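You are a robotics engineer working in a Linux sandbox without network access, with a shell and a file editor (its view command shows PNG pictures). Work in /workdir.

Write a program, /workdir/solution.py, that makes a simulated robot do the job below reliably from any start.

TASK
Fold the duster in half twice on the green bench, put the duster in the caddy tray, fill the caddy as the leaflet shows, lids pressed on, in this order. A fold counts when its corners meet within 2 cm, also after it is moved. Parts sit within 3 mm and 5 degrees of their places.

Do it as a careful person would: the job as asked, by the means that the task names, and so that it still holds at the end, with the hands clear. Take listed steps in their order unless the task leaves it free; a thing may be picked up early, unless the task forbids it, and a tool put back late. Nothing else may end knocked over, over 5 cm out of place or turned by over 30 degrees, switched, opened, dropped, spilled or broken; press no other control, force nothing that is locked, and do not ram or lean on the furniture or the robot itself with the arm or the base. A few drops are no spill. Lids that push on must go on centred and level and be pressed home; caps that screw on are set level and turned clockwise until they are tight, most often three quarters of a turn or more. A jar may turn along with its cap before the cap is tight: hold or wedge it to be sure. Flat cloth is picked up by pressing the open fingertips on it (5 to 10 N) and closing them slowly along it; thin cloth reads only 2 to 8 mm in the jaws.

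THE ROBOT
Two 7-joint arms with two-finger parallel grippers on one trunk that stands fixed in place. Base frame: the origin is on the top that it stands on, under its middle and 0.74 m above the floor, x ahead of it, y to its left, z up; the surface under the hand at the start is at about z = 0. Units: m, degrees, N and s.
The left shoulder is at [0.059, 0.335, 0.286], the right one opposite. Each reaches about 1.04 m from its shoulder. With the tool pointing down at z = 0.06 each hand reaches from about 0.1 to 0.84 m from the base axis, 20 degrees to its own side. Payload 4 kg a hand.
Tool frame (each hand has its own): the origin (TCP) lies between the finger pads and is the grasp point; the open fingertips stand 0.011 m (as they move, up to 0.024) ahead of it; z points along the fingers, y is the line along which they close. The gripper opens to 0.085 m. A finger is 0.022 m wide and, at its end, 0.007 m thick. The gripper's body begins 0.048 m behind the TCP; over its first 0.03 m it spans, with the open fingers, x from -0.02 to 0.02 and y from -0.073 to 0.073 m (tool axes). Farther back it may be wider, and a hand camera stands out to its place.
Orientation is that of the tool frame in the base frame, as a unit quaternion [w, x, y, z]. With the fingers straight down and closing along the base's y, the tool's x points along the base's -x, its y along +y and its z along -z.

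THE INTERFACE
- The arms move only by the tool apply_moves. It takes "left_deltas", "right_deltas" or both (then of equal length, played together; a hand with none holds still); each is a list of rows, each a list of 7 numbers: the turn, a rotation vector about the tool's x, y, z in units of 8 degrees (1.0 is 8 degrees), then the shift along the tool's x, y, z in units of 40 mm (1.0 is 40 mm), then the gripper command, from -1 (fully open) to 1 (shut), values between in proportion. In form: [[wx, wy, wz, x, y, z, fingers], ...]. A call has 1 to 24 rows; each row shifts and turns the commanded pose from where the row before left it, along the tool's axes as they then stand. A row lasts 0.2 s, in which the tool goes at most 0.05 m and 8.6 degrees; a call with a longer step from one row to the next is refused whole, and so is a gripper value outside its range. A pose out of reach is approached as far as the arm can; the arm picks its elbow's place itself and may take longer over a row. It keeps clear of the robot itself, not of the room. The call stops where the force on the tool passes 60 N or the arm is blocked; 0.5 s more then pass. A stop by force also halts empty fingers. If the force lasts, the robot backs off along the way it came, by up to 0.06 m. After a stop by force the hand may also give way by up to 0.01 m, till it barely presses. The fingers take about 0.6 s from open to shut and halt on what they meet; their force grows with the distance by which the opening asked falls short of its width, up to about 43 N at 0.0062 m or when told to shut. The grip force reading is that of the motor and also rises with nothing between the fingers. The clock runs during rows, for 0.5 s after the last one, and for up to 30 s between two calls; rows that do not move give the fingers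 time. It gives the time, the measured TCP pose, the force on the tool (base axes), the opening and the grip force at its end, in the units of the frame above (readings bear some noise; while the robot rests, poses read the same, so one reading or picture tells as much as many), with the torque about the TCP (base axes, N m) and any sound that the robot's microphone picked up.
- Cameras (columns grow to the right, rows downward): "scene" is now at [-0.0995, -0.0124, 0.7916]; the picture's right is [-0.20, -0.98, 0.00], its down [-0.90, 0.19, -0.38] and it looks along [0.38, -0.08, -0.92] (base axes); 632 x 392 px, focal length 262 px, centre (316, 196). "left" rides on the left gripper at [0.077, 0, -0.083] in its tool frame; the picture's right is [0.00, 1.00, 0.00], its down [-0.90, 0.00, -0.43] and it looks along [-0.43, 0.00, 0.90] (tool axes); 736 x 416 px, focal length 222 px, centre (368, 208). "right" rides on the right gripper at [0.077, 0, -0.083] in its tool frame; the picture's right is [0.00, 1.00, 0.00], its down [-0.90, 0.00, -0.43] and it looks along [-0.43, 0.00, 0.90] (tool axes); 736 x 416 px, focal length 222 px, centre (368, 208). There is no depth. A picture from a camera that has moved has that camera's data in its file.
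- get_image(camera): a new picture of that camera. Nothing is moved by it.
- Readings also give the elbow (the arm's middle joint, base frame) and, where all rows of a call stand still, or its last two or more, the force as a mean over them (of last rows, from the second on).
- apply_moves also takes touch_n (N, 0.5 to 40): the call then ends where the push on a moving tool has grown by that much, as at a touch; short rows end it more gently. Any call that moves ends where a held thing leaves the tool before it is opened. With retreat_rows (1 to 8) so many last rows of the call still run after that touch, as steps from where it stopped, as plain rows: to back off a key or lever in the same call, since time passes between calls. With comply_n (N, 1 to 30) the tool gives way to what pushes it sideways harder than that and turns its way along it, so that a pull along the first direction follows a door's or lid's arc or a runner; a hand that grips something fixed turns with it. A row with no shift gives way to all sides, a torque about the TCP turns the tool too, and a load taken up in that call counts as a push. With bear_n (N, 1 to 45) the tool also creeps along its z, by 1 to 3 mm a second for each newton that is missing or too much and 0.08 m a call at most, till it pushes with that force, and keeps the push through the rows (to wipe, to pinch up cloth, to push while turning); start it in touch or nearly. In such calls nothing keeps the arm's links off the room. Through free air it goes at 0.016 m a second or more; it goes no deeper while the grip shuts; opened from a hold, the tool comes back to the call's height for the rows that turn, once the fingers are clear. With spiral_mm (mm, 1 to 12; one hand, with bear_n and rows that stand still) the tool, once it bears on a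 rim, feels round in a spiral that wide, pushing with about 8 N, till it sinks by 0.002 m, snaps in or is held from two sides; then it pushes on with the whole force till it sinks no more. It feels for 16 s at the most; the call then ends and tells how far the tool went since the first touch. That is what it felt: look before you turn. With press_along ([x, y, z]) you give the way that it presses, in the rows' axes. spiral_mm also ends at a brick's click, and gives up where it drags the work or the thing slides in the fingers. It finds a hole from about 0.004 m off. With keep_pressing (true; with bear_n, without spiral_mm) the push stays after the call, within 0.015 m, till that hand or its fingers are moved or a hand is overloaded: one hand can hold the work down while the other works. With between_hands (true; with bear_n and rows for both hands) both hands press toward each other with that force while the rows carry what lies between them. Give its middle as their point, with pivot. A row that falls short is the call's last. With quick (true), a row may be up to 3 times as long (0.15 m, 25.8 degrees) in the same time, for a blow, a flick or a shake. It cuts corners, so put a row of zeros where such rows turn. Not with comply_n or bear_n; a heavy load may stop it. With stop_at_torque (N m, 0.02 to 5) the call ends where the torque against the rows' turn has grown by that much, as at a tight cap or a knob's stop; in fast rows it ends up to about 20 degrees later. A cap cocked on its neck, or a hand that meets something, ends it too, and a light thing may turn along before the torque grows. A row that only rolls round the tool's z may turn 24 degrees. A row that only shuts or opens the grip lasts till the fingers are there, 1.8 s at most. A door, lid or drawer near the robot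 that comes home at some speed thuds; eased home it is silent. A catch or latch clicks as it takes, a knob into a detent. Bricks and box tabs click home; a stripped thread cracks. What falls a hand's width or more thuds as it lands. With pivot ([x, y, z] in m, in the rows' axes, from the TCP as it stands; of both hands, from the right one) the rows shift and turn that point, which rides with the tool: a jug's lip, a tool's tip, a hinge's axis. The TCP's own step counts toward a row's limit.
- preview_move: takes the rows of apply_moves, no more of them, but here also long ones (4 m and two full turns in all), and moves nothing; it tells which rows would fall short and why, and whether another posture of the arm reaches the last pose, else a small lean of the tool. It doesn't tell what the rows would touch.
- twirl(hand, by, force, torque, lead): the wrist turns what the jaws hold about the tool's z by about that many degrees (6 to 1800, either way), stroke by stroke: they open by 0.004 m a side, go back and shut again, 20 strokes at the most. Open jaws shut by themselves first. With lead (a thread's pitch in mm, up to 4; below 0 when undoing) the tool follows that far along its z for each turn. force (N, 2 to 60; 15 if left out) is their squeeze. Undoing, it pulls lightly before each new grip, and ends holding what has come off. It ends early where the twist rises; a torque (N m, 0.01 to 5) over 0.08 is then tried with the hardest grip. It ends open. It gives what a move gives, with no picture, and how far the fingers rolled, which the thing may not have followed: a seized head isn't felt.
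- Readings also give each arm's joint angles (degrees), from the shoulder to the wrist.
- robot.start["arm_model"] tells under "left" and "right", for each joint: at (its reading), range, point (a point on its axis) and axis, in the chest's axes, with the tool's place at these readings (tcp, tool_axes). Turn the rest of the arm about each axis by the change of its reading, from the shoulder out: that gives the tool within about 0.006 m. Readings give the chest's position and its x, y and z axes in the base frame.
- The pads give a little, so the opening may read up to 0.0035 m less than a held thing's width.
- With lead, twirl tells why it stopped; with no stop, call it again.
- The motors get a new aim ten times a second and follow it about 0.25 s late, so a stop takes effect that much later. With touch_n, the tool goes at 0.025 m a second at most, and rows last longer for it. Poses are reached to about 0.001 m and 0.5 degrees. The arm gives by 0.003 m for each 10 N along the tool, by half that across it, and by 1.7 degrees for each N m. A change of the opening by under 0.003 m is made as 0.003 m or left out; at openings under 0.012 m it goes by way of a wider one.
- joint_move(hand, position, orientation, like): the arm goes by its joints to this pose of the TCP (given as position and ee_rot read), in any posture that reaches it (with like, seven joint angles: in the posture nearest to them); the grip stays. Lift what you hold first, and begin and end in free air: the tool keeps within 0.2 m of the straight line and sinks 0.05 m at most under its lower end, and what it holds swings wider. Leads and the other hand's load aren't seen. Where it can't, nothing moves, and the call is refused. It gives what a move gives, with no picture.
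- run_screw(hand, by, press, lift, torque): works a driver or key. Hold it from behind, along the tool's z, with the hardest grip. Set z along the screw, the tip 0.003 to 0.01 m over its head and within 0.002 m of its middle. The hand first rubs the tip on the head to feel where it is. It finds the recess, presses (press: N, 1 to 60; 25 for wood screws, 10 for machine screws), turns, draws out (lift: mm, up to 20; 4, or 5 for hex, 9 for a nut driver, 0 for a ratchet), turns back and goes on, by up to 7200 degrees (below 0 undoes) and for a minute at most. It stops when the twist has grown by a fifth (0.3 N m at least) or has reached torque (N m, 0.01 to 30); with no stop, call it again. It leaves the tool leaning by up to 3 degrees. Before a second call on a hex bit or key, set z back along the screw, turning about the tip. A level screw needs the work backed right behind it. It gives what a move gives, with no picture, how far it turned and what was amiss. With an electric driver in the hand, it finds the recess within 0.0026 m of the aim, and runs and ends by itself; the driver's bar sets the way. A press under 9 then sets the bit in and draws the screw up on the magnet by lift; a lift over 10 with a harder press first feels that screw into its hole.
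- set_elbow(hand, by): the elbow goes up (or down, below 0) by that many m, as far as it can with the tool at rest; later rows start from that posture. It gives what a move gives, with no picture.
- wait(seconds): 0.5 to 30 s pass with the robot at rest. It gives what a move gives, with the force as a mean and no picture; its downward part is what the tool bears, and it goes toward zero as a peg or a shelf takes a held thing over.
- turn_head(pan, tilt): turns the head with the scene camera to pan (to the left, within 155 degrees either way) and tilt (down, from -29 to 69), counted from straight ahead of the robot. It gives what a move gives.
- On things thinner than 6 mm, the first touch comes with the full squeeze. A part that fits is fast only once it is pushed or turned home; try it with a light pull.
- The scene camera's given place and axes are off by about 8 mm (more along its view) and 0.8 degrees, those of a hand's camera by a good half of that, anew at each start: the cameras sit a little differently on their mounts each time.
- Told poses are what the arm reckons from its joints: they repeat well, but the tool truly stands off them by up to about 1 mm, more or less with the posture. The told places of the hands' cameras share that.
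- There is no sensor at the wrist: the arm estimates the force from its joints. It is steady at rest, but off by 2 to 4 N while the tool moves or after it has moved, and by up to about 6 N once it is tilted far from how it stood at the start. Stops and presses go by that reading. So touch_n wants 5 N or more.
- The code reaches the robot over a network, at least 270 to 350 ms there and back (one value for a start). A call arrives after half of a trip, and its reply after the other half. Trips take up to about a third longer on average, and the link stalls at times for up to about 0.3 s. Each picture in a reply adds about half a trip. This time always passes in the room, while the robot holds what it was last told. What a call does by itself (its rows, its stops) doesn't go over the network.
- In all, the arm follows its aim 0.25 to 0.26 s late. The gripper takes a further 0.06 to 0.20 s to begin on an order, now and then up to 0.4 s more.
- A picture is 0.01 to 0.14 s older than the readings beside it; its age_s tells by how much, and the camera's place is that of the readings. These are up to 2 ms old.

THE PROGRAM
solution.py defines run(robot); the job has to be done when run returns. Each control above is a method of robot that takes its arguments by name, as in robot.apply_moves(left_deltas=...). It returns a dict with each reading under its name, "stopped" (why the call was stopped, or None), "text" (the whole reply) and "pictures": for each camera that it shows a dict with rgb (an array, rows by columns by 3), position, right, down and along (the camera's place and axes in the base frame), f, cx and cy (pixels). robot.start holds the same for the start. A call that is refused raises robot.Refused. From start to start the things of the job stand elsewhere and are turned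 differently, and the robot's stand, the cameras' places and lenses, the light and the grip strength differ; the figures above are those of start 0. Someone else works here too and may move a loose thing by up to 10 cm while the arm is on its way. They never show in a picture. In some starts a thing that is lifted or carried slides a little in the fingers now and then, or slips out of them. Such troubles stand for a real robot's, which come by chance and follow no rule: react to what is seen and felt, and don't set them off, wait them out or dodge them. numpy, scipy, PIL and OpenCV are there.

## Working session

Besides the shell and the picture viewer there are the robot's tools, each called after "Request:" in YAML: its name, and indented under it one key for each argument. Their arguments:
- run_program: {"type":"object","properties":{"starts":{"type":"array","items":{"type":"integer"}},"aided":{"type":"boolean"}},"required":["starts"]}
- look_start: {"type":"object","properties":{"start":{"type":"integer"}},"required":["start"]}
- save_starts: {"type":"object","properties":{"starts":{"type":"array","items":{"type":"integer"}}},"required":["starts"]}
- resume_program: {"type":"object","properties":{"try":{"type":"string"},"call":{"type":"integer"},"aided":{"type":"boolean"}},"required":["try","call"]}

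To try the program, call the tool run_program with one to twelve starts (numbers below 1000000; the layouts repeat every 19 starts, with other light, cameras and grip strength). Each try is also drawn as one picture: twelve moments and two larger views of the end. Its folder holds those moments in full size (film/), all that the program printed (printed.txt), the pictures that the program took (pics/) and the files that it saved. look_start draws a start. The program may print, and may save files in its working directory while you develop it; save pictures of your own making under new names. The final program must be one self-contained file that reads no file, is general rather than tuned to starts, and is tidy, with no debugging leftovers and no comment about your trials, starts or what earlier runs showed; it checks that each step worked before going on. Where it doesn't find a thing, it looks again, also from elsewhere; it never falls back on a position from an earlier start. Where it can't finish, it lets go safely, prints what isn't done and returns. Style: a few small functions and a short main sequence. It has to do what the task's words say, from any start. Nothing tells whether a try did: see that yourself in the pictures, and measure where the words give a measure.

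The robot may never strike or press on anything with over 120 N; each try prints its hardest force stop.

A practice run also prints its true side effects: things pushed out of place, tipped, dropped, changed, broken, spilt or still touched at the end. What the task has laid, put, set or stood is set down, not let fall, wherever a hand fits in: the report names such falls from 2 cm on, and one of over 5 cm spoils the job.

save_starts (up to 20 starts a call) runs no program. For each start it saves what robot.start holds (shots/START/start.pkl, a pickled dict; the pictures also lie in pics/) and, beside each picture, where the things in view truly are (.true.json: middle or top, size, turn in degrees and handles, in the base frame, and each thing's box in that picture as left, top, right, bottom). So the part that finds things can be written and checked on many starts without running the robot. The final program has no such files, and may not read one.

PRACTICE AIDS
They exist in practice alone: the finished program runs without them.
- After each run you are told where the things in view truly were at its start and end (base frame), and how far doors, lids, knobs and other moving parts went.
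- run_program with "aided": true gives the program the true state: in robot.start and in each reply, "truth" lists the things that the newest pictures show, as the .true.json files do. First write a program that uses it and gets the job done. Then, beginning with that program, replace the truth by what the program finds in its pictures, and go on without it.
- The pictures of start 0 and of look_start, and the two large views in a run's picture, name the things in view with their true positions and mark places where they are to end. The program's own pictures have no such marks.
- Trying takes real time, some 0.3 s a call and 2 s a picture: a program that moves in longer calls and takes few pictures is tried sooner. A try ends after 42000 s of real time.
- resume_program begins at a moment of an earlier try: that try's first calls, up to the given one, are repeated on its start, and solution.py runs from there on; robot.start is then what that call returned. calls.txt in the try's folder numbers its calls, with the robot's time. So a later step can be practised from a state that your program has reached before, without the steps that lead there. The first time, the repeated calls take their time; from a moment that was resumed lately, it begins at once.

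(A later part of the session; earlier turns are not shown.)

```bash
cd /workdir && cat src/80_cloth_see.py dev/t_lay.py dev/dry.sh dev/t_dry.py
```

```text
# ---------------------------------------------------------------- seeing the duster

SIDE = 0.292
CELL = 0.001


@dataclass
class Corner:
    """A corner of the duster's outline, with the directions of the two sides that leave it."""
    point: np.ndarray
    sides: np.ndarray
    hemmed: bool = False

    def sides_by(self, direction):
        """Its sides, first the one that runs more nearly in this direction."""
        return self.sides[np.argsort(-self.sides @ direction)]


class TopView:
    """The duster seen from straight above. What is not at the given height shifts between pictures and drops out."""

    def __init__(self, pictures, middle, reach=0.3, height=0.002):
        steps = np.arange(-reach, reach, CELL)
        self.origin = level(middle, height) - [reach, reach, 0]
        grid = level(middle, height) + np.stack(np.meshgrid(steps, steps, [0], indexing="ij"), -1)[:, :, 0]
        pixels = [p.project(grid) for p in pictures]
        seen = np.array([grown(p.free, -2)[p.cells(px)] for p, px in zip(pictures, pixels)])
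        rgb = np.array([sample(cv2.GaussianBlur(p.rgb, (0, 0), 0.5), px) for p, px in zip(pictures, pixels)])
        warmth = np.where(seen, (rgb[..., 0] + 0.04) / (rgb[..., 2] + 0.04), 9).min(axis=0)
        beside = ndimage.minimum_filter(cv2.blur(warmth, (5, 5)), 13)
        warm = (warmth > np.minimum(1.0 + 0.8 * beside, 2.7)) & grown(grown(warmth > 2.7, -2), 7) & seen.any(axis=0)
        red = rgb @ np.float32([1.67, -2.4, 1.15]) / (rgb[..., 0] + 0.15)    # nothing for any mix of yellow and green
        found = blobs(grown(grown(warm, -1), 1), 600)
        if not found:
            raise Trouble("the duster is not in view")
        self.mask = ndimage.binary_fill_holes(grown(grown(found[0], 4), -4))
        self.whole = np.pad(seen.any(axis=0)[3:-3, 3:-3], 3)[grown(self.mask, 3)].all()
        self.seen = seen.any(axis=0)
        self.flat_hem = np.where(seen, red, 1).min(axis=0)
        self.any_hem = np.where(seen, red, 0).max(axis=0)
        self.middle = self.points(np.argwhere(self.mask)).mean(axis=0)
        self.area = self.mask.sum() * CELL ** 2
        ring = max(cv2.findContours(self.mask.astype(np.uint8), cv2.RETR_EXTERNAL, cv2.CHAIN_APPROX_NONE)[0], key=len)
        ring = ndimage.gaussian_filter1d(self.points(ring[:, 0, ::-1]), 1.5, axis=0, mode="wrap")
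        run = np.r_[0, np.cumsum(norm(np.diff(ring, axis=0)))]
        self.outline = np.transpose([np.interp(np.arange(0, run[-1], CELL), run, column) for column in ring.T])

    def points(self, cells):
        return self.origin + np.c_[cells * CELL, np.zeros(len(cells))]

    def at(self, image, points):
        return sample(image, (points - self.origin)[..., 1::-1] / CELL)

    def corner(self, i, near, far):
        """Where the outline's stretches from near to far cells before and after its point i meet."""
        ends = self.outline[(i + np.array([[near, far], [-near, -far]])) % len(self.outline)]
        sides = unit(ends[:, 1] - ends[:, 0])
        along = np.linalg.lstsq(sides.T * [1, -1], ends[1, 0] - ends[0, 0], rcond=None)[0]
        return Corner(ends[0, 0] + along[0] * sides[0], sides)

    def corner_towards(self, direction):
        return self.corner(np.argmax(self.outline @ direction), 14, 45)

    @cached_property
    def corners(self):
        """The outline's right-angled corners. A hemmed one is a true corner of the cloth that lies flat on the bench."""
        steps = unit(self.outline - np.roll(self.outline, 12, axis=0))
        bend = np.cross(steps, np.roll(steps, -12, axis=0))[:, 2]
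        corners = []
        for i in np.flatnonzero((bend > 0.75) & (bend == ndimage.maximum_filter1d(bend, 25, mode="wrap"))):
            corner = self.corner(i, 5, 19)
            along, depth = np.meshgrid(np.arange(0.005, 0.02, 0.002), np.arange(0.001, 0.006, 0.001))
            hem = [self.at(self.flat_hem, corner.point + along[..., None] * a + depth[..., None] * b).max(axis=0).mean()
                   for a, b in (corner.sides, corner.sides[::-1])]
            if abs(angle_between(*corner.sides) - 95) < 18 and norm(corner.point - self.outline[i]) < 0.006:
                corners.append(replace(corner, hemmed=min(hem) > max(0.22, 0.65 * max(hem))))
        return corners

    @cached_property
    def quad(self):
        """Where four straight sides fitted to the outline meet: near right, near left, far left and far right."""
        centre, _, angle = cv2.minAreaRect(np.float32(self.outline[:, :2] / CELL))
        local = ((self.outline - level(centre) * CELL) @ turn(Z, (angle + 45) % 90 - 45))[:, :2]
        local /= local.max(axis=0)
        lines = []
        for k, sign in ((1, -1), (0, -1), (1, 1), (0, 1)):
            side = self.outline[(sign * local[:, k] > np.abs(local[:, 1 - k])) & (np.abs(local[:, 1 - k]) < 0.85)]
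            dx, dy, x, y = cv2.fitLine(np.float32(side[:, :2] / CELL), cv2.DIST_HUBER, 0, 0.01, 0.01).ravel()
            lines.append(np.cross((x, y, 1), (dx, dy, 0)))
        meetings = np.cross(lines, np.roll(lines, -1, axis=0))
        return meetings / meetings[:, 2:] * [CELL, CELL, 0]

    @property
    def size(self):
        """The lengths of the near, left, far and right side."""
        return norm(np.roll(self.quad, -1, axis=0) - self.quad)

    @property
    def blunt(self):
        """How much each corner falls short of the straight sides."""
        return norm(self.outline[:, None, :2] - self.quad[:, :2]).min(axis=0)

    @property
    def waviness(self):
        """How far the outline strays from the straight sides, away from the corners."""
        ends = np.roll(self.quad, -1, axis=0)
        off = np.abs(np.cross(unit(ends - self.quad), self.outline[:, None] - ends)[..., 2]).min(axis=1)
        return off[norm(self.outline[:, None] - self.quad).min(axis=1) > 0.03].max(initial=0)

    def hem_depth(self):
        """How far inside the outline a hem lies at most."""
        depth = ndimage.distance_transform_edt(self.mask)[self.any_hem > 0.25]
        return np.sort(np.r_[np.zeros(20), depth])[-20] * CELL

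    def folds(self):
        """The outward normals of the outline wherever it shows no hem, one for each millimetre."""
        normals = np.cross(unit(np.roll(self.outline, -4, axis=0) - np.roll(self.outline, 4, axis=0)), Z)
        hem = np.max([self.at(self.any_hem, self.outline - inset * normals) for inset in np.arange(-0.002, 0.008, 0.001)], axis=0)
        return normals[hem < 0.2]

    def flat_from(self, edge, sides):
        """Whether a whole edge lies flat, and the sides that leave it in these directions do so to beyond their middles."""
        along, inward, steps = unit(edge[1] - edge[0]), unit(sides.sum(axis=0)), np.linspace(0, 1, 60)[:, None]

        def rim(image, inset):
            a, b = edge + inset * (inward + [along, -along])
            return self.at(image, np.concatenate([a + 0.165 * steps * sides[0], b + 0.165 * steps * sides[1], a + steps * (b - a)]))

        hem = np.max([rim(self.any_hem, inset) for inset in np.arange(-0.003, 0.009, 0.001)], axis=0)
        return (abs(norm(edge[1] - edge[0]) - SIDE) < 0.012 and np.abs(angle_between(sides, along) - 90).max() < 7
                and rim(self.mask, 0.008).min() > 0.5 > rim(self.mask, -0.008).max() and np.mean(hem > 0.2) > 0.92)
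import os,sys,time; sys.path.insert(0,'/workdir/dev')
from off import *; from truth_tab import truth
from multiprocessing import Pool
ns=load_src('/workdir/dev/cloth_notes.py'); globals().update({k:v for k,v in ns.items() if k[:2]!='__'})
def judge(rig,S,D,ang,side):
    e=heading(ang); lean=max(abs(np.degrees(np.arcsin(s[h][:3,2]@e))) for s in D for h in HANDS); tilt=min(side*np.degrees(np.arcsin(D[-1][h][:3,2]@heading(ang+90))) for h in HANDS)
    paths={h:[s[h] for s in S] for h in HANDS}; n=[len(rig.traces(h,r,ignore=HANDS)[0]) for h,r in zip(HANDS,rough_rows(*paths.values()))]
    return f"{'ok' if min(n) and rig.paired_postures(paths) else '--'} {n[0]:2}/{n[1]:2} l{lean:2.0f} t{tilt:2.0f}"
def one(a):
    span,mid,ang0,side,x,y,ang=a; out=[]
    for c in ((.415,-.107),(.415,-.207),(.365,-.157)):
        f=Fake(ns,0); rig=Rig(f); f.rig=rig; c=level(c); rig.room=Room(pose(c),pose(c),(-.3,.275)); rig.opening=dict.fromkeys(HANDS,.03)
        try:
            line=span*heading(ang); back=side*heading(ang+90); end=beside(rig,x,y); m=beside(rig,*mid); l0=span*heading(ang0)
            if span>0 and mid[1]>0:
                D=[abreast(rig,end+b*back,z,line,tilt=side*s*35) for b,z,s in ((0.19, 0.165, 0.3), (0.125, 0.12, 0.5), (0.04, 0.04, 1), (0, .013, 1))]
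                S=[abreast(rig,m,z,l0,True) for z in (.055,.006)]+[abreast(rig,(m+end+.19*back)/2,.17,span*unit(unit(l0)+unit(line)))]+D+off_crease(D[-1],side*.022)
                out.append(judge(rig,S,D,ang,side))
            else:
                l=.1*heading(ang); l1=.1*X*side
                S=[abreast(rig,end,z,l,True) for z in (.055,.006)]
                D=[abreast(rig,apply(rig.room.caddy,(0,yy,0)),z,l1,tilt=side*s*35) for yy,z,s in ((0.22, 0.03, 0.4), (0.19, 0.052, 0.4), (0.1, 0.052, 0.7), (0.022, 0.031, 1))]
                out.append(judge(rig,S+D+off_crease(D[-1],side*.01),D,90-90*side,side))
        except NoRoom: out.append('no room         ')
    return f'{x:.2f} {y} {ang:3} '+' | '.join(out)
if __name__=='__main__':
    A=[(*eval(sys.argv[1]),*p) for p in itertools.product(*eval(sys.argv[2]))]
    with Pool(os.cpu_count()) as p: print('\n'.join(p.map(one,A)))
#!/bin/bash
cd /workdir; (python3 dev/t_dry.py ${1:-0 1 3 4 5 2} > /tmp/a.txt 2>&1 & python3 dev/t_dry.py ${2:-6 7 8 9 10 11} > /tmp/b.txt 2>&1; wait; cat /tmp/a.txt /tmp/b.txt | grep -vE "agree|VIEW|drag|draw|spread|pinched|fold_|  t " | cut -c1-200)
import os,sys,time; sys.path.insert(0,'/workdir/dev')
from off import *; from truth_tab import truth
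import cv2
for s in map(int,sys.argv[1:]):
    ns=load_src('/workdir/dev/cloth_notes.py','/workdir/dev/why.py'); globals().update({k:v for k,v in ns.items() if k[:2]!='__'})
    f=Fake(ns,s); f.truth=None; T=truth(s); c=level([t for t in T if t['name']=='care caddy'][0]['centre']); L=[t for t in T if t['name']=='caddy leaflet'][0]['centre'][1]-c[1]
    rig=Rig(f); f.rig=rig; rig.folded=False; rig.room=Room(pose(c),pose(c),(L-.225,L+.225)); cy=c[1]
    W=lambda h:max(rig.state[h+'_grip_width'],.002); rig.width=W
    def rect(x,y,a,b,ang=5): return np.array([x,cy+y,.002])+np.array([[a,b,0],[-a,b,0],[-a,-b,0],[a,-b,0]])/2@turn(Z,ang).T
    d=[t for t in T if t['name']=='duster'][0]['centre']; S={'poly':rect(d[0],d[1]-cy,.09,.16,20)}
    def look(rig,h):
        tool=rig.tool(h); cam=tool@pose(CAMERA,np.transpose([[0,1,0],unit([-.9,0,-.43]),unit([-.43,0,.9])]))
        p=Picture(np.zeros((416,736,3),np.float32)+np.float32([.5,.58,.5]),cam,222,np.array([367.5,207.5]),np.pad(np.ones((412,732),np.uint8),2)); Q=S['poly']; m=Q.mean(0)
        for ins,col in ((0,(1.15,.92,.25)),(.002,(.85,.27,.2)),(.007,(1.15,.92,.25))):
            R=Q+unit(m-Q)*ins; R=np.concatenate([np.linspace(a,b,30) for a,b in zip(R,np.roll(R,1,0))]); R=R[(R-cam[:3,3])@cam[:3,2]>.02]
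            cv2.fillPoly(p.rgb,[(p.project(R)*8).astype(np.int32)],col,8,3)
        for piece in hand_hulls(W(h)): cv2.fillConvexPoly(p.free,cv2.convexHull(p.project(apply(tool,piece)).clip(-9000,9000).astype(np.int32)),0)
        return p
    ns['look']=look
    def wrap(name,after,before=None):
        g=ns[name]
        def w(*a,**k):
            t=f.t; t0=time.time()
            if before: before(*a)
            r=g(*a,**k); after(*a); print('  ',name,round(f.t-t),'s, cpu',round(time.time()-t0,1)); return r
        ns[name]=w
    wrap('draw_out',lambda *a:S.update(poly=rect(.53,.43,.24,.18,8)))
    S['n']=0
    def sp(*a): S['n']+=1; S.update(poly=rect(.445,.455,.24,.288) if S['n']==1 else rect(.545,.46,.288,.288))
    wrap('spread',sp)
    wrap('fold_once',lambda *a:S.update(poly=rect(.363,.442,.288,.144,45)))
    wrap('fold_again',lambda *a:S.update(poly=rect(.311,.355,.144,.144,80)))
    wrap('stow',lambda *a:S.update(poly=rect(c[0],.079,.144,.144,0)))
    nb=ns['neighbours']; ns['neighbours']=lambda v,h:[p for p in nb(v,h) if S['n']!=1 or min(p[0].point[0],p[1].point[0])>v.middle[0]] if np.ptp(S['poly'][:,0])>.2 else []
    ns['P'].update(eval(os.environ.get('P','{}')))
    def stop(rig): raise SystemError
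    ns['put_down']=stop; print('start',s,c)
    rig.glide({h:[pose(level(rig.tool(h)[:3,3],.24),downward())] for h in HANDS}); rig.travel('left',pose(c+[-.02,.5,.2],downward(0,-15)))
    stand_back(rig,-.3); [view(rig,'left',p) for p in SURVEY['left']]; m=np.array([.39,cy+.5,0]); rig.travel('left',pose(m+[0,-.06,.25],downward(200,-15))); print('  t',f.t)
    try: ns['do_duster'](rig,m)
    except (Trouble,SystemError) as e: print('END',e)
    print('  t',f.t)
```

```bash
cd /workdir && cat dev/rec.py | head -40; cat dev/devlib.py | head -60; cat dev/off.py
```

```text
# recorded pictures of a run, as Picture objects
import sys,glob,json,pickle,cv2,numpy as np; sys.path.insert(0,'/workdir/dev')
from off import load_src
from mont import mont
def calls(run):
    f=open(run+'/calls.pkl','rb'); out=[]
    try:
        while True: out.append(pickle.load(f))
    except (EOFError,pickle.UnpicklingError): return out
class Stub:
    def __init__(s,start): s.start=start
class Rec:
    def __init__(s,ns,run):
        s.ns=ns; s.run=run; s.calls=calls(run); st=s.calls[0][2]; st.setdefault('arm_model',pickle.load(open('/workdir/shots/0/start.pkl','rb'))['arm_model']); s.rig=ns['Rig'](Stub(st)); s.shots=[]; files=sorted(f for f in glob.glob(run+'/pics/*.png') if '/000_' not in f); files=files[len(files)-sum(c[0]=='get_image' for c in s.calls):]; k=0; state=st; s.truth={}
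        for i,(n,kw,d) in enumerate(s.calls):
            if 'left_position' in d: state=d
            t=d.get('truth') or []; t=t['things'] if isinstance(t,dict) else t
            for x in t:
                if 'centre' in x: s.truth.setdefault((x['name'],tuple(x['centre'])),x)
            if n=='get_image': s.shots.append(dict(cam=kw['camera'],file=files[k],state=state,meta=d['cams'][kw['camera']],truth=t,call=i)); k+=1
    def pic(s,i):
        x=s.shots[i]; s.rig.state=x['state']; return s.ns['picture_of'](s.rig,x['cam'],dict(x['meta'],rgb=cv2.imread(x['file'])[:,:,::-1]))
    def pics(s,cam): return [s.pic(i) for i,x in enumerate(s.shots) if x['cam']==cam]
    def true(s,name): return [t for t in s.truth.values() if t['name']==name]
def bgr(p,scale=1):
    im=np.clip(p.rgb[:,:,::-1]*170,0,255).astype(np.uint8)
    return cv2.resize(im,None,fx=scale,fy=scale,interpolation=cv2.INTER_CUBIC) if scale!=1 else im.copy()
def dots(im,px,col,scale=1,r=1):
    for u,v in (np.asarray(px).reshape(-1,2)+.5)*scale-.5:
        if -50<u<9000 and -50<v<9000: cv2.circle(im,(int(round(u*4)),int(round(v*4))),r*4,col,-1,cv2.LINE_AA if r>1 else 8,2)
def draw(ns,im,p,shape,frame,col=(255,0,255),scale=1,r=1):
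    e=shape.edges(ns['apply'](np.linalg.inv(frame),p.camera[:3,3]))[0]; dots(im,p.project(ns['apply'](frame,e)),col,scale,r)
PAL={'green':(60,120,60),'grey':(170,170,170),'wood':(70,130,190),'amber':(0,140,255),'yellow':(0,255,255),'blue':(255,80,0),'cream':(230,255,255),'red':(0,0,255),'brown':(30,50,110),'black':(0,0,0),'metal':(255,200,200),'gold':(0,200,200)}
def classes(ns,p): 
    im=(np.einsum('chw,ck->hwk',p.chances,np.array([PAL.get(c,(0,0,0)) for c in ns['COLOURS']],np.float32))+(1-p.chance(*[c for c in ns['COLOURS'] if c in PAL]))[...,None]*[255,0,255]).clip(0,255).astype(np.uint8); return im
def calibrated(ns,s,run=None,hands=('right',)):
    r=Rec(ns,run or f'runs/013_start{s}'); rig=r.rig; rig.room=ns['find_room']([r.pic(0)]); out={}
    for h in hands:
        I=[i for i,x in enumerate(r.shots) if x['cam']==h]
        if not run: I=I[:1]+I[2:] if h=='right' else I[1:4]
import pickle, time, sys
_T0=time.time()
_LOG=open('log.txt','w') if __name__!='__main__' else sys.stdout
def log(*a):
    print(f'[{time.time()-_T0:5.0f}]',*[np.round(x,4).tolist() if isinstance(x,(np.ndarray,np.floating,float)) else x for x in a],file=_LOG,flush=True)
class Spy:
    def __init__(s,robot):
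        s._r=robot; s.start=robot.start; s.Refused=robot.Refused; s.n=0; s.truth=robot.start.get('truth'); s.f=open('calls.pkl','wb'); s.t=0
        pickle.dump(('start',{},{k:v for k,v in robot.start.items() if k!='pictures'}),s.f)
    def __getattr__(s,n):
        def f(**kw):
            s.n+=1
            r=getattr(s._r,n)(**kw)
            s.t=r.get('time_s',s.t)
            if 'truth' in r and r['pictures']: s.truth=r['truth']
            d={k:v for k,v in r.items() if k!='pictures'}; d['cams']={c:{k:v for k,v in p.items() if k!='rgb'} for c,p in r['pictures'].items()}
            pickle.dump((n,kw,d),s.f); s.f.flush()
            if r.get('stopped') and 'as much' not in r['stopped']: log('  call',s.n,r['stopped'])
            for k,v in r.items():
                if 'sound' in k or 'heard' in k or 'out of reach' in k: log('  call',s.n,k,v)
            return r
        return f
def true_things(rig,name):
    T=rig.robot.truth; T=T['things'] if isinstance(T,dict) else T
    return [t for t in T if t['name']==name]
def true_duster(rig,cam='scene',tag=''):
    rig.robot.get_image(camera=cam); t=true_things(rig,'duster')
    if t:
        C=np.array(t[0]['own_corners']); log(tag,'call',rig.robot.n,'t',rig.robot.t,'duster',t[0]['own_corners'],t[0]['lies_open'],t[0]['top_z']); return C
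def info(rig,h,tag=''):
    L=rig.state; log(tag,h,'call',rig.robot.n,'t',L['time_s'],'p',L[h+'_position'],'F',L[h+'_wrist_force'],'w',L[h+'_grip_width'],'g',L[h+'_gripper_force'],'J',L[h+'_joint angles'])
# offline stand-in for the robot: kinematics only
import pickle,glob,sys,numpy as np
sys.path.insert(0,'/workdir/dev')
def load_src(*extra):
    src=''.join(open(f).read() for f in sorted(glob.glob('/workdir/src/*.py')))+open('/workdir/dev/devlib.py').read()+''.join(open(f).read() for f in extra)
    import types
    m=types.ModuleType('__main__'); ns=m.__dict__; exec(compile(src,'/tmp/all.py','exec'),ns); open('/tmp/all.py','w').write(src); return ns
class Fake:
    class Refused(Exception): pass
    def __init__(s,ns,start):
        s.ns=ns; s.start=pickle.load(open(f'/workdir/shots/{start}/start.pkl','rb')); s.st=dict(s.start); s.t=0; s.n=0
        s.arms={h:ns['Arm'](s.start['arm_model'][h],s.start['chest position']) for h in ('left','right')}
        s.q={h:np.radians(s.start[h+'_joint angles']) for h in s.arms}; s.rig=None; s.verbose=True
    def reply(s):
        st=dict(s.st); st['stopped']=None; s.n+=1
        for h,a in s.arms.items():
            T=a.forward(s.q[h][None])[0][0]; x,y,z,w=s.ns['Rotation'].from_matrix(T[:3,:3]).as_quat()
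            st[h+'_position']=T[:3,3].tolist(); st[h+'_ee_rot']=[w,x,y,z]; st[h+'_joint angles']=np.degrees(s.q[h]).round(1).tolist()
        st['time_s']=round(s.t,1); s.st=st; return st
    def apply_moves(s,left_deltas=None,right_deltas=None,**kw):
        R=s.ns['Rotation']; rows={h:r for h,r in (('left',left_deltas),('right',right_deltas)) if r}
        T={h:s.arms[h].forward(s.q[h][None])[0][0] for h in rows}; n=len(next(iter(rows.values()))); worst={h:[1,99,True] for h in rows}; stop=None
        for i in range(n):
            for h in rows:
                r=np.array(rows[h][i]); assert np.linalg.norm(r[:3])*8<=8.6 and np.linalg.norm(r[3:6])*.04<=.05,r
                T[h]=T[h]@s.ns['pose'](r[3:6]*.04,R.from_rotvec(r[:3]*8,degrees=True).as_matrix())
                q,ok=s.arms[h].solve(T[h],s.q[h][None],12); s.q[h]=q[0]; worst[h][2]&=bool(ok[0]); s.st[h+'_grip_width']=(1-r[6])/2*.085
            s.t+=.2
            if s.rig:
                old=s.rig.state; s.rig.state=s.reply(); s.n-=1
                for h in rows:
                    worst[h][0]=min(worst[h][0],s.rig.clearance(h,s.q[h][None])[0]); worst[h][1]=min(worst[h][1],s.arms[h].slack(s.q[h]))
                s.rig.state=old
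            if 'touch_n' in kw and min(t[2,3] for t in T.values())<.026: stop='as much as was asked'; break
        s.t+=.9
        for h,w in worst.items():
            if s.verbose and (w[0]<-.003 or w[1]<0 or not w[2]): print('   !! call',s.n+1,h,'clear',round(w[0],3),'slack',round(w[1],1),'reached',w[2],np.degrees(s.q[h]).round(),T[h][:3,3].round(3))
        r=s.reply(); r['stopped']=stop; return r
    def joint_move(s,hand,position,orientation,like):
        s.t+=np.abs(np.degrees(s.q[hand])-like).max()/22+.9; s.q[hand]=np.radians(like); return s.reply()
    def wait(s,seconds): s.t+=seconds; return s.reply()
    def turn_head(s,**k): return s.reply()
```

```bash
cd /workdir && cat > dev/t_rel.py <<'E'
import sys; sys.path.insert(0,'/workdir/dev')
from t_top import *
for arg in sys.argv[2:]:
    run,cs=arg.split(':'); r=Rec(ns,f'runs/{sys.argv[1]}_start{run}')
    for c in map(int,cs.split(',')):
        st=[d for n,k,d in r.calls[:c+1] if 'left_position' in d][-1]; r.rig.state=st; T=[r.rig.tool(h) for h in HANDS]; tips=tips_of(r.rig); e=unit(level(tips[0]-tips[1])); b=np.cross(Z,e)
        print(run,c,'span',round(norm(tips[0]-tips[1])*1000,1),'z',(tips[:,2]*1000).round(1),'lean',[round(np.degrees(np.arcsin(t[:3,2]@e)),1) for t in T],'tilt',[round(np.degrees(np.arcsin(t[:3,2]@b)),1) for t in T],'yaw',[round(np.degrees(np.arcsin(t[:3,1]@e)),1) for t in T],'F',[r.rig.force(h).round(0).tolist() for h in HANDS])
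E
python3 dev/t_rel.py 027 7:118,122,125 8:113,117,120 3:119,123,126 0:118,122,125 9:125,129,132 11:121,125,128
```

```text
7 118 span 113.2 z [5.4 6.9] lean [np.float64(9.6), np.float64(32.9)] tilt [np.float64(-0.1), np.float64(-0.3)] yaw [np.float64(-0.0), np.float64(0.3)] F [[0.0, 0.0, 5.0], [-2.0, -2.0, 5.0]]
7 122 span 112.6 z [164.9 161.9] lean [np.float64(-7.2), np.float64(5.7)] tilt [np.float64(17.7), np.float64(10.3)] yaw [np.float64(0.7), np.float64(-0.5)] F [[-2.0, -4.0, 0.0], [0.0, 3.0, -0.0]]
7 125 span 113.5 z [12.7 12.8] lean [np.float64(-5.5), np.float64(6.2)] tilt [np.float64(34.8), np.float64(34.6)] yaw [np.float64(-0.7), np.float64(0.5)] F [[-2.0, -2.0, 2.0], [-4.0, 0.0, 1.0]]
8 113 span 110.8 z [2.5 3.3] lean [np.float64(6.1), np.float64(9.5)] tilt [np.float64(0.2), np.float64(0.0)] yaw [np.float64(-0.0), np.float64(0.2)] F [[-0.0, -0.0, 7.0], [0.0, -0.0, -0.0]]
8 117 span 110.7 z [162.3 165.2] lean [np.float64(-3.9), np.float64(6.1)] tilt [np.float64(14.2), np.float64(10.3)] yaw [np.float64(-1.0), np.float64(0.7)] F [[-1.0, -3.0, -2.0], [-0.0, 1.0, 0.0]]
8 120 span 111.2 z [13. 12.] lean [np.float64(-6.5), np.float64(5.7)] tilt [np.float64(34.5), np.float64(34.9)] yaw [np.float64(0.7), np.float64(-0.8)] F [[-1.0, -2.0, -0.0], [1.0, 1.0, -0.0]]
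3 119 span 111.2 z [2.9 3.3] lean [np.float64(8.0), np.float64(11.6)] tilt [np.float64(-0.3), np.float64(0.2)] yaw [np.float64(0.8), np.float64(-0.5)] F [[-1.0, 0.0, 4.0], [1.0, 0.0, 0.0]]
3 123 span 112.5 z [164.9 165.4] lean [np.float64(-4.7), np.float64(6.5)] tilt [np.float64(17.5), np.float64(10.7)] yaw [np.float64(-0.7), np.float64(0.3)] F [[-1.0, -2.0, 0.0], [-0.0, 2.0, -1.0]]
3 126 span 112.7 z [12.6 12.6] lean [np.float64(-6.0), np.float64(6.1)] tilt [np.float64(34.8), np.float64(34.5)] yaw [np.float64(-0.4), np.float64(0.2)] F [[-0.0, -1.0, 1.0], [1.0, 2.0, -1.0]]
0 118 span 111.8 z [ 4.2 14.7] lean [np.float64(8.9), np.float64(31.0)] tilt [np.float64(-0.0), np.float64(0.1)] yaw [np.float64(0.2), np.float64(-0.0)] F [[1.0, -0.0, 0.0], [1.0, 1.0, 1.0]]
0 122 span 112.3 z [165.4 177. ] lean [np.float64(-6.9), np.float64(6.1)] tilt [np.float64(17.9), np.float64(10.3)] yaw [np.float64(-0.0), np.float64(0.2)] F [[0.0, 0.0, -0.0], [-0.0, 0.0, 2.0]]
0 125 span 114.5 z [13.1 22.6] lean [np.float64(-3.8), np.float64(8.1)] tilt [np.float64(34.9), np.float64(34.2)] yaw [np.float64(-2.8), np.float64(2.8)] F [[1.0, -0.0, -0.0], [1.0, 2.0, 1.0]]
9 125 span 111.2 z [5.5 5.2] lean [np.float64(8.0), np.float64(11.6)] tilt [np.float64(0.0), np.float64(0.3)] yaw [np.float64(0.6), np.float64(-0.8)] F [[-0.0, -1.0, 2.0], [-0.0, -1.0, 0.0]]
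9 129 span 109.3 z [164.5 165.4] lean [np.float64(-4.8), np.float64(6.1)] tilt [np.float64(16.9), np.float64(10.2)] yaw [np.float64(-0.3), np.float64(0.3)] F [[-1.0, -1.0, -1.0], [1.0, 0.0, -2.0]]
9 132 span 111.0 z [11.9 12.3] lean [np.float64(-6.3), np.float64(5.7)] tilt [np.float64(34.7), np.float64(35.0)] yaw [np.float64(0.5), np.float64(-0.4)] F [[-0.0, -4.0, 1.0], [-1.0, 4.0, -2.0]]
11 121 span 111.7 z [5.7 2.9] lean [np.float64(8.5), np.float64(11.9)] tilt [np.float64(0.2), np.float64(0.3)] yaw [np.float64(0.1), np.float64(0.3)] F [[4.0, 3.0, 4.0], [-0.0, 1.0, 4.0]]
11 125 span 111.7 z [164.1 162.5] lean [np.float64(-4.7), np.float64(5.9)] tilt [np.float64(17.3), np.float64(10.2)] yaw [np.float64(0.3), np.float64(-0.1)] F [[1.0, 1.0, 0.0], [1.0, 2.0, -0.0]]
11 128 span 110.9 z [14.  13.7] lean [np.float64(-6.3), np.float64(6.0)] tilt [np.float64(34.4), np.float64(34.9)] yaw [np.float64(0.3), np.float64(-0.5)] F [[2.0, 1.0, 4.0], [-1.0, 1.0, 0.0]]
```

```bash
cd /workdir && python3 dev/t_zoom.py 027 100,0,636,330 1 3 4:59-61,84-86,107-109,135-137 >/dev/null; python3 - <<'E'
import cv2; print(cv2.imread('/workdir/v/a.png').shape)
E
```

```text
(990, 1608, 3)
```

View /workdir/v/a.png

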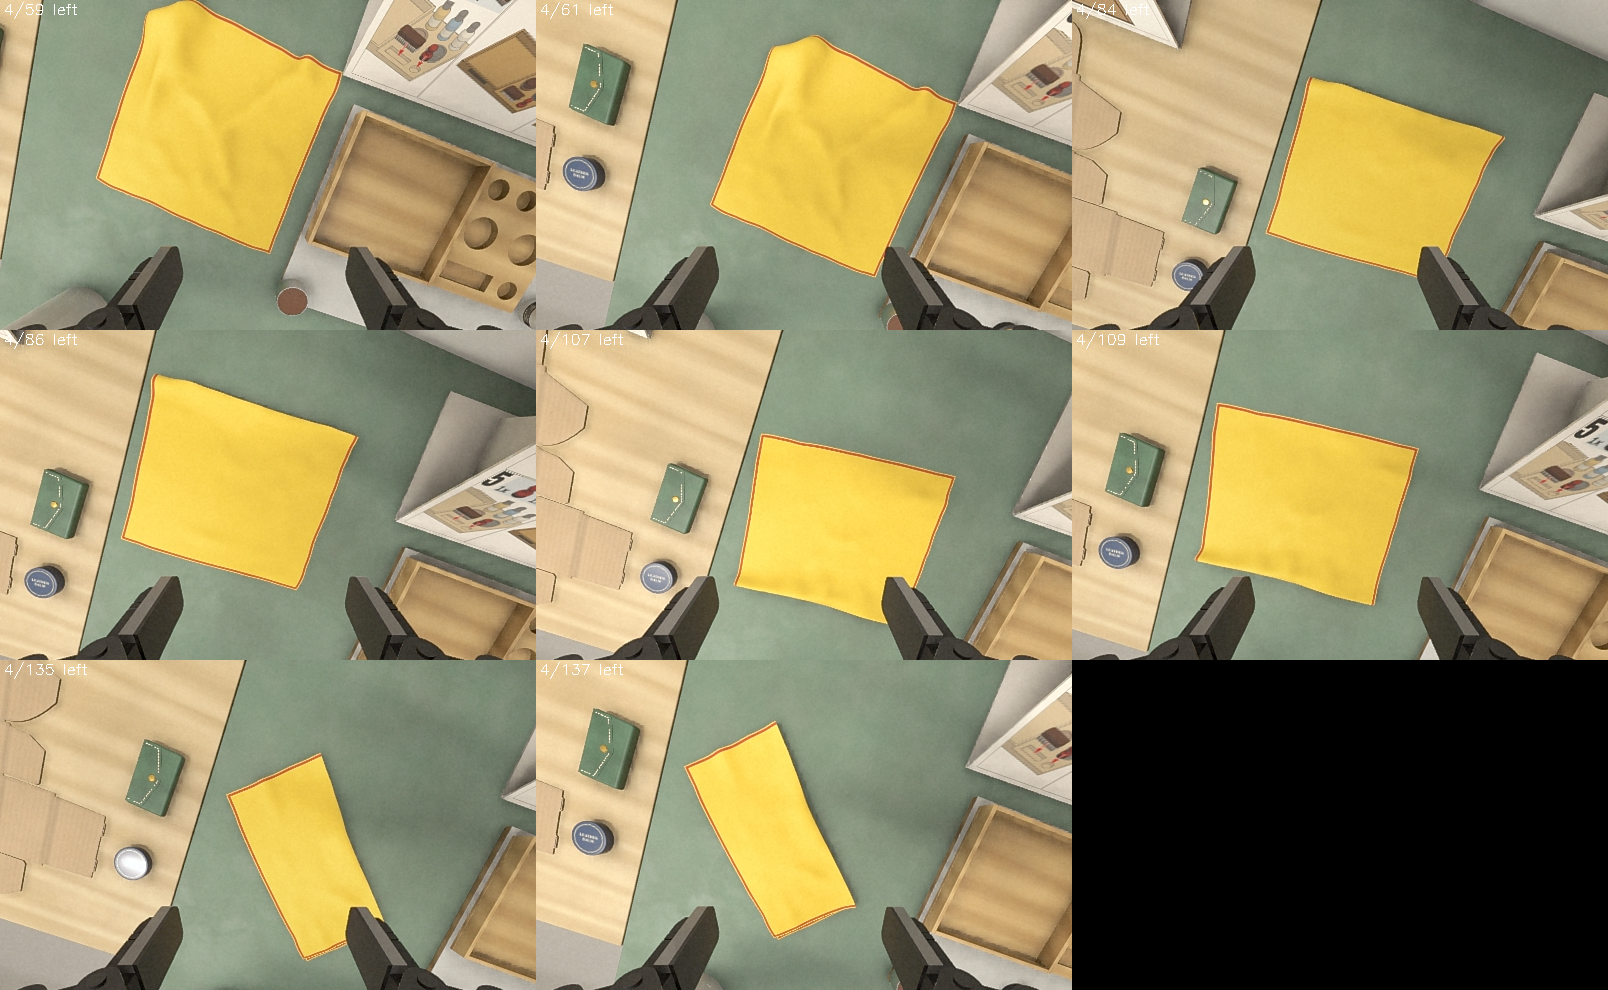

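```bash
cd /workdir && cat dev/t_top.py; cat dev/t_views.py
```

```text
import sys; sys.path.insert(0,'/workdir/dev')
from rec import *
ns=load_src(); globals().update({k:v for k,v in ns.items() if k[:2]!='__'})
def show(V,pics,truth=None,half=.19,scale=1,text=''):
    st=np.arange(half,-half,-.001/scale); g=np.stack(np.meshgrid(st,st,[0],indexing='ij'),-1)[:,:,0]+level(V.middle,V.origin[2])
    im=np.mean([sample(bgr(p),p.project(g)) for p in pics],0).astype(np.uint8); px=lambda P:(half-(np.array(P)-V.middle)[...,[1,0]])*1000*scale
    dots(im,px(V.outline[::6]),(255,255,255))
    if truth is not None:
        for k,q in enumerate(px(truth)): dots(im,q,(255,0,255),r=2); cv2.putText(im,f'{k}:{truth[k][2]*1000:.0f}',tuple((q+[3,-3+8*(k%2)]).astype(int)),0,.35,(255,0,255),1)
    for c in V.corners:
        for s in c.sides: cv2.line(im,tuple(px(c.point).astype(int)),tuple(px(c.point+.02*s).astype(int)),(255,0,0) if c.hemmed else (255,255,0),2)
    cv2.putText(im,f'{text} {(V.size*1000).round()} w{V.waviness*1000:.0f} h{V.hem_depth()*1000:.0f}',(3,12),0,.42,(255,255,255),1); return im
def grid(ims,n):
    ims=ims+[ims[0]*0]*(-len(ims)%n); return np.vstack([np.hstack(ims[i:i+n]) for i in range(0,len(ims),n)])
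if __name__=='__main__':
    out=[]
    for run in sorted(glob.glob('runs/013_start*'))+sorted(glob.glob('runs/012_start[0125]')):
        r=Rec(ns,run); I=[i for i,x in enumerate(r.shots) if x['cam']=='left' and x['meta']['position'][2]>.3 and x['meta']['position'][1]>.2]
        if not I: continue
        r.pic(I[0])
        for i in I[-1:] if '013' in run else I:
            p=r.pic(i); d=[t for t in r.shots[i]['truth'] if t['name']=='duster'][0]; V=TopView([p],d['centre']); out.append(show(V,[p],d['own_corners'],text=run[5:]))
            print(run[5:],[((np.array(c.info[0])*100).astype(int).tolist(),round(c.info[1]),round(1000*norm(c.point-d['own_corners']).min())) for c in V.free_corners()])
    cv2.imwrite('v/a.png',grid(out[:20],5))
# montage of all overviews of runs: t_views.py run starts...
import sys; sys.path.insert(0,'/workdir/dev')
from t_top import *
import re
out=[]
for s in sys.argv[2].split(','):
    run=f'runs/{sys.argv[1]}_start{s}'; r=Rec(ns,run)
    calls_=[int(m) for m in re.findall(r'VIEW (\d+)',open(run+'/log.txt').read())]
    if len(sys.argv)>3: calls_=calls_[slice(*[int(x) if x else None for x in sys.argv[3].split(':')])]
    for n in calls_:
        I=[i for i,x in enumerate(r.shots) if x['cam']=='left' and x['call']<=n][-2:]
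        P=[r.pic(i) for i in I]; d=[t for t in r.shots[I[-1]]['truth'] if t['name']=='duster']
        if not d: continue
        d=d[0]; V=TopView(P,d['centre']); out.append(show(V,P[1:],d['own_corners'],text=f'{s}/{n}'))
cv2.imwrite('v/a.png',grid(out[:20],int(sys.argv[4]) if len(sys.argv)>4 else 5))
```

```bash
cd /workdir && python3 dev/t_views.py 027 4,0,7,5 3:7 5; ls -la v/a.png
```

```text
-rw-r--r-- 1 agent agent 2178887 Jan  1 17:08 v/a.png
```

View /workdir/v/a.png

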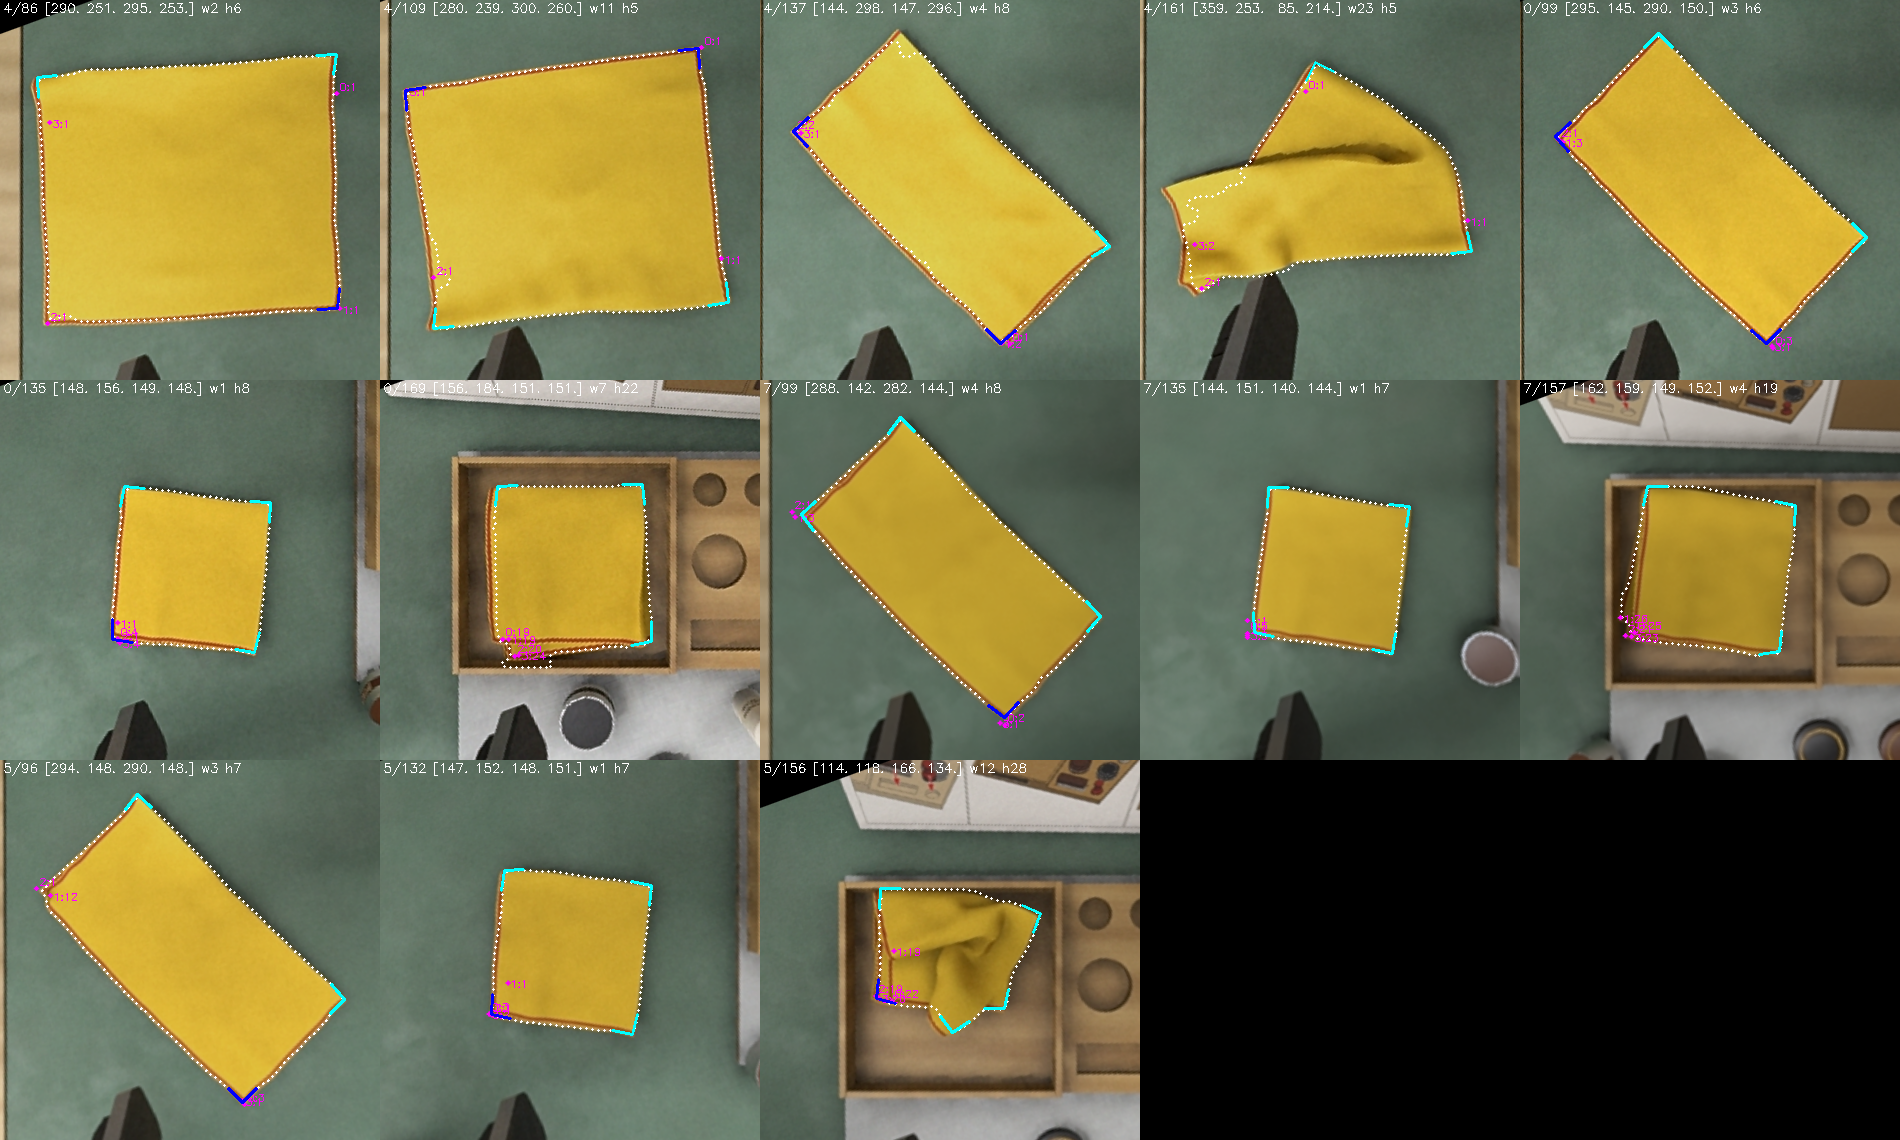

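```bash
cd /workdir && cat src/40_see.py | sed -n 1,122p
```

```text
# ---------------------------------------------------------------- pictures

# Shades as seen against the grey board: log brightness, log red/green, log green/blue, then the spread of each.
SHADES = [("green", (-0.60, -0.16, 0.14), (0.35, 0.05, 0.045)),
          ("grey", (0.05, 0.00, 0.00), (0.28, 0.02, 0.02)),
          ("cream", (-0.08, 0.035, 0.08), (0.30, 0.02, 0.03)),
          ("wood", (-0.18, 0.21, 0.39), (0.28, 0.04, 0.07)), ("shadow", (-0.85, 0.26, 0.45), (0.30, 0.04, 0.07)),
          ("amber", (-0.62, 0.31, 0.90), (0.28, 0.04, 0.20)), ("amber", (-0.55, 0.27, 0.60), (0.28, 0.04, 0.10)),
          ("yellow", (-0.15, 0.20, 1.00), (0.35, 0.05, 0.25)),
          ("blue", (-0.66, -0.38, -0.30), (0.30, 0.13, 0.08)),
          ("red", (-0.80, 0.82, 0.12), (0.30, 0.16, 0.08)),
          ("brown", (-0.90, 0.34, 0.25), (0.32, 0.07, 0.07)), ("brown", (-0.45, 0.24, 0.10), (0.22, 0.06, 0.05)),
          ("brown", (-0.02, 0.11, 0.02), (0.20, 0.035, 0.025)),
          ("black", (-1.25, 0.03, 0.02), (0.35, 0.035, 0.045)), ("black", (-1.90, 0.13, 0.13), (0.45, 0.06, 0.07)),
          ("black", (-0.55, 0.015, -0.025), (0.25, 0.02, 0.02))]
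METAL, WOOD, GOLD = "grey or cream", "wood or shadow", "yellow or amber or wood or shadow or cream"
COLOURS = [*dict.fromkeys(name for name, _, _ in SHADES), METAL, WOOD, GOLD, "amber or cream", "blue or cream", "cream or cream"]


@dataclass
class Picture:
    """One camera picture, white-balanced, with the camera's place."""
    rgb: np.ndarray
    camera: np.ndarray
    focal: float
    centre: np.ndarray
    free: np.ndarray    # pixels that the robot's own hands do not cover

    def project(self, points):
        local = (np.asarray(points) - self.camera[:3, 3]) @ self.camera[:3, :3]
        return local[..., :2] / np.maximum(local[..., 2:], 1e-3) * self.focal + self.centre

    def rays(self, pixels):
        flat = (np.asarray(pixels) - self.centre) / self.focal
        return unit(np.concatenate([flat, np.ones_like(flat[..., :1])], axis=-1) @ self.camera[:3, :3].T)

    def on_level(self, pixels, height):
        rays = self.rays(pixels)
        return self.camera[:3, 3] + rays * (height - self.camera[2, 3]) / np.minimum(rays[..., 2:], -1e-3)

    def cells(self, pixels):
        """Row and column indices; what falls outside lands on the border, which is never free."""
        return tuple((pixels[..., 1 - k] + 0.5).clip(0, self.free.shape[k] - 1).astype(int) for k in (0, 1))

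    @cached_property
    def tones(self):
        logs = np.log(cv2.GaussianBlur(self.rgb, (0, 0), 0.7) + 0.04)
        return logs @ np.float32([[1 / 3, 1, 0], [1 / 3, -1, 1], [1 / 3, 0, -1]])

    @cached_property
    def chances(self):
        """How likely each pixel is to have each of the colours."""
        likely = np.array([(1 + np.square(self.tones - np.float32(mean)) @ np.float32(spread) ** -2 / 8) ** -6
                           for _, mean, spread in SHADES])
        belongs = np.float32([[name in colour for name, _, _ in SHADES] for colour in COLOURS])
        return np.tensordot(belongs, likely / (likely.sum(axis=0) + 1e-4), 1)

    def chance(self, *colours):
        return sum(self.chances[COLOURS.index(colour)] for colour in colours)


def sample(image, pixels):
    """Image values at pixel places of any shape; 0 outside the image."""
    pixels = np.asarray(pixels, np.float32)
    flat = pixels.reshape(-1, 2)
    padded = np.r_[flat, np.zeros((512 - len(flat) % 512, 2), np.float32)].reshape(-1, 512, 2)
    values = cv2.remap(image.astype(np.float32, copy=False), padded, None, cv2.INTER_LINEAR)
    return values.reshape(-1, *image.shape[2:])[:len(flat)].reshape(*pixels.shape[:-1], *image.shape[2:])


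def blobs(mask, smallest=1):
    """Connected parts of a mask, largest first."""
    count, labels, stats, _ = cv2.connectedComponentsWithStats(mask.astype(np.uint8))
    areas = stats[:, cv2.CC_STAT_AREA]
    return [labels == i for i in sorted(range(1, count), key=lambda i: -areas[i]) if areas[i] >= smallest]


def grown(mask, by):
    disc = cv2.getStructuringElement(cv2.MORPH_ELLIPSE, (2 * abs(by) + 1,) * 2)
    return (cv2.dilate if by > 0 else cv2.erode)(mask.astype(np.uint8), disc) > 0


def white_of(rgb):
    """What the grey board would look like, judged by the green bench."""
    smooth = cv2.blur(rgb, (5, 5)).reshape(-1, 3) + 1
    green = smooth[(smooth[:, 1] / np.sqrt(smooth[:, 0] * smooth[:, 2]) > 1.12) & (smooth[:, 1] > 0.97 * smooth[:, 0])]
    if len(green) < 3000:
        raise Trouble("the green bench is not in view")
    return np.float32(np.median(green / green[:, 1:2], axis=0) * np.percentile(green[:, 1], 65) / (0.53, 0.63, 0.545))


def hand_hulls(opening):
    """Corner points of the convex pieces of a gripper, in its tool frame."""
    half, tip = opening / 2, fingertip(opening)
    pad = [(x, y, z) for x in (-0.012, 0.012) for y, z in
           ((half - 0.001, tip + 0.001), (half + 0.009, tip + 0.001), (half - 0.001, tip - 0.04), (half + 0.016, tip - 0.04))]
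    link = [(x, y, z) for x in (-0.02, 0.02) for y, z in
            ((half + 0.001, tip - 0.04), (half + 0.03, tip - 0.044), (half / 2 + 0.052, -0.07), (0.005, -0.07))]
    palm = list(itertools.product((-0.02, 0.038), (-0.036, 0.036), (-0.085, -0.058)))
    return [np.array(piece) * [1, side, 1] for piece in (pad, link, palm) for side in (1, -1)]


def picture_of(rig, camera, shot):
    rgb = shot["rgb"].astype(np.float32)
    if camera not in rig.white:
        rig.white[camera] = white_of(rgb)
    axes = Rotation.from_matrix(np.transpose([shot["right"], shot["down"], shot["along"]])).as_matrix()
    before, after = rig.mount.get(camera, (np.eye(4), np.eye(4)))
    picture = Picture(rgb / rig.white[camera], before @ pose(shot["position"], axes) @ after, shot["f"],
                      np.array([shot["cx"], shot["cy"]]) - 0.5, np.pad(np.ones(np.subtract(rgb.shape[:2], 4), np.uint8), 2))
    for hand in HANDS:
        for piece in hand_hulls(rig.width(hand)):
            corners = apply(rig.tool(hand), piece)
            if hand == camera or ((corners - picture.camera[:3, 3]) @ axes[:, 2]).min() > 0.01:
                cv2.fillConvexPoly(picture.free, cv2.convexHull(picture.project(corners).clip(-9000, 9000).astype(np.int32)), 0)
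    return picture


def look(rig, camera):
    return picture_of(rig, camera, rig.robot.get_image(camera=camera)["pictures"][camera])
```

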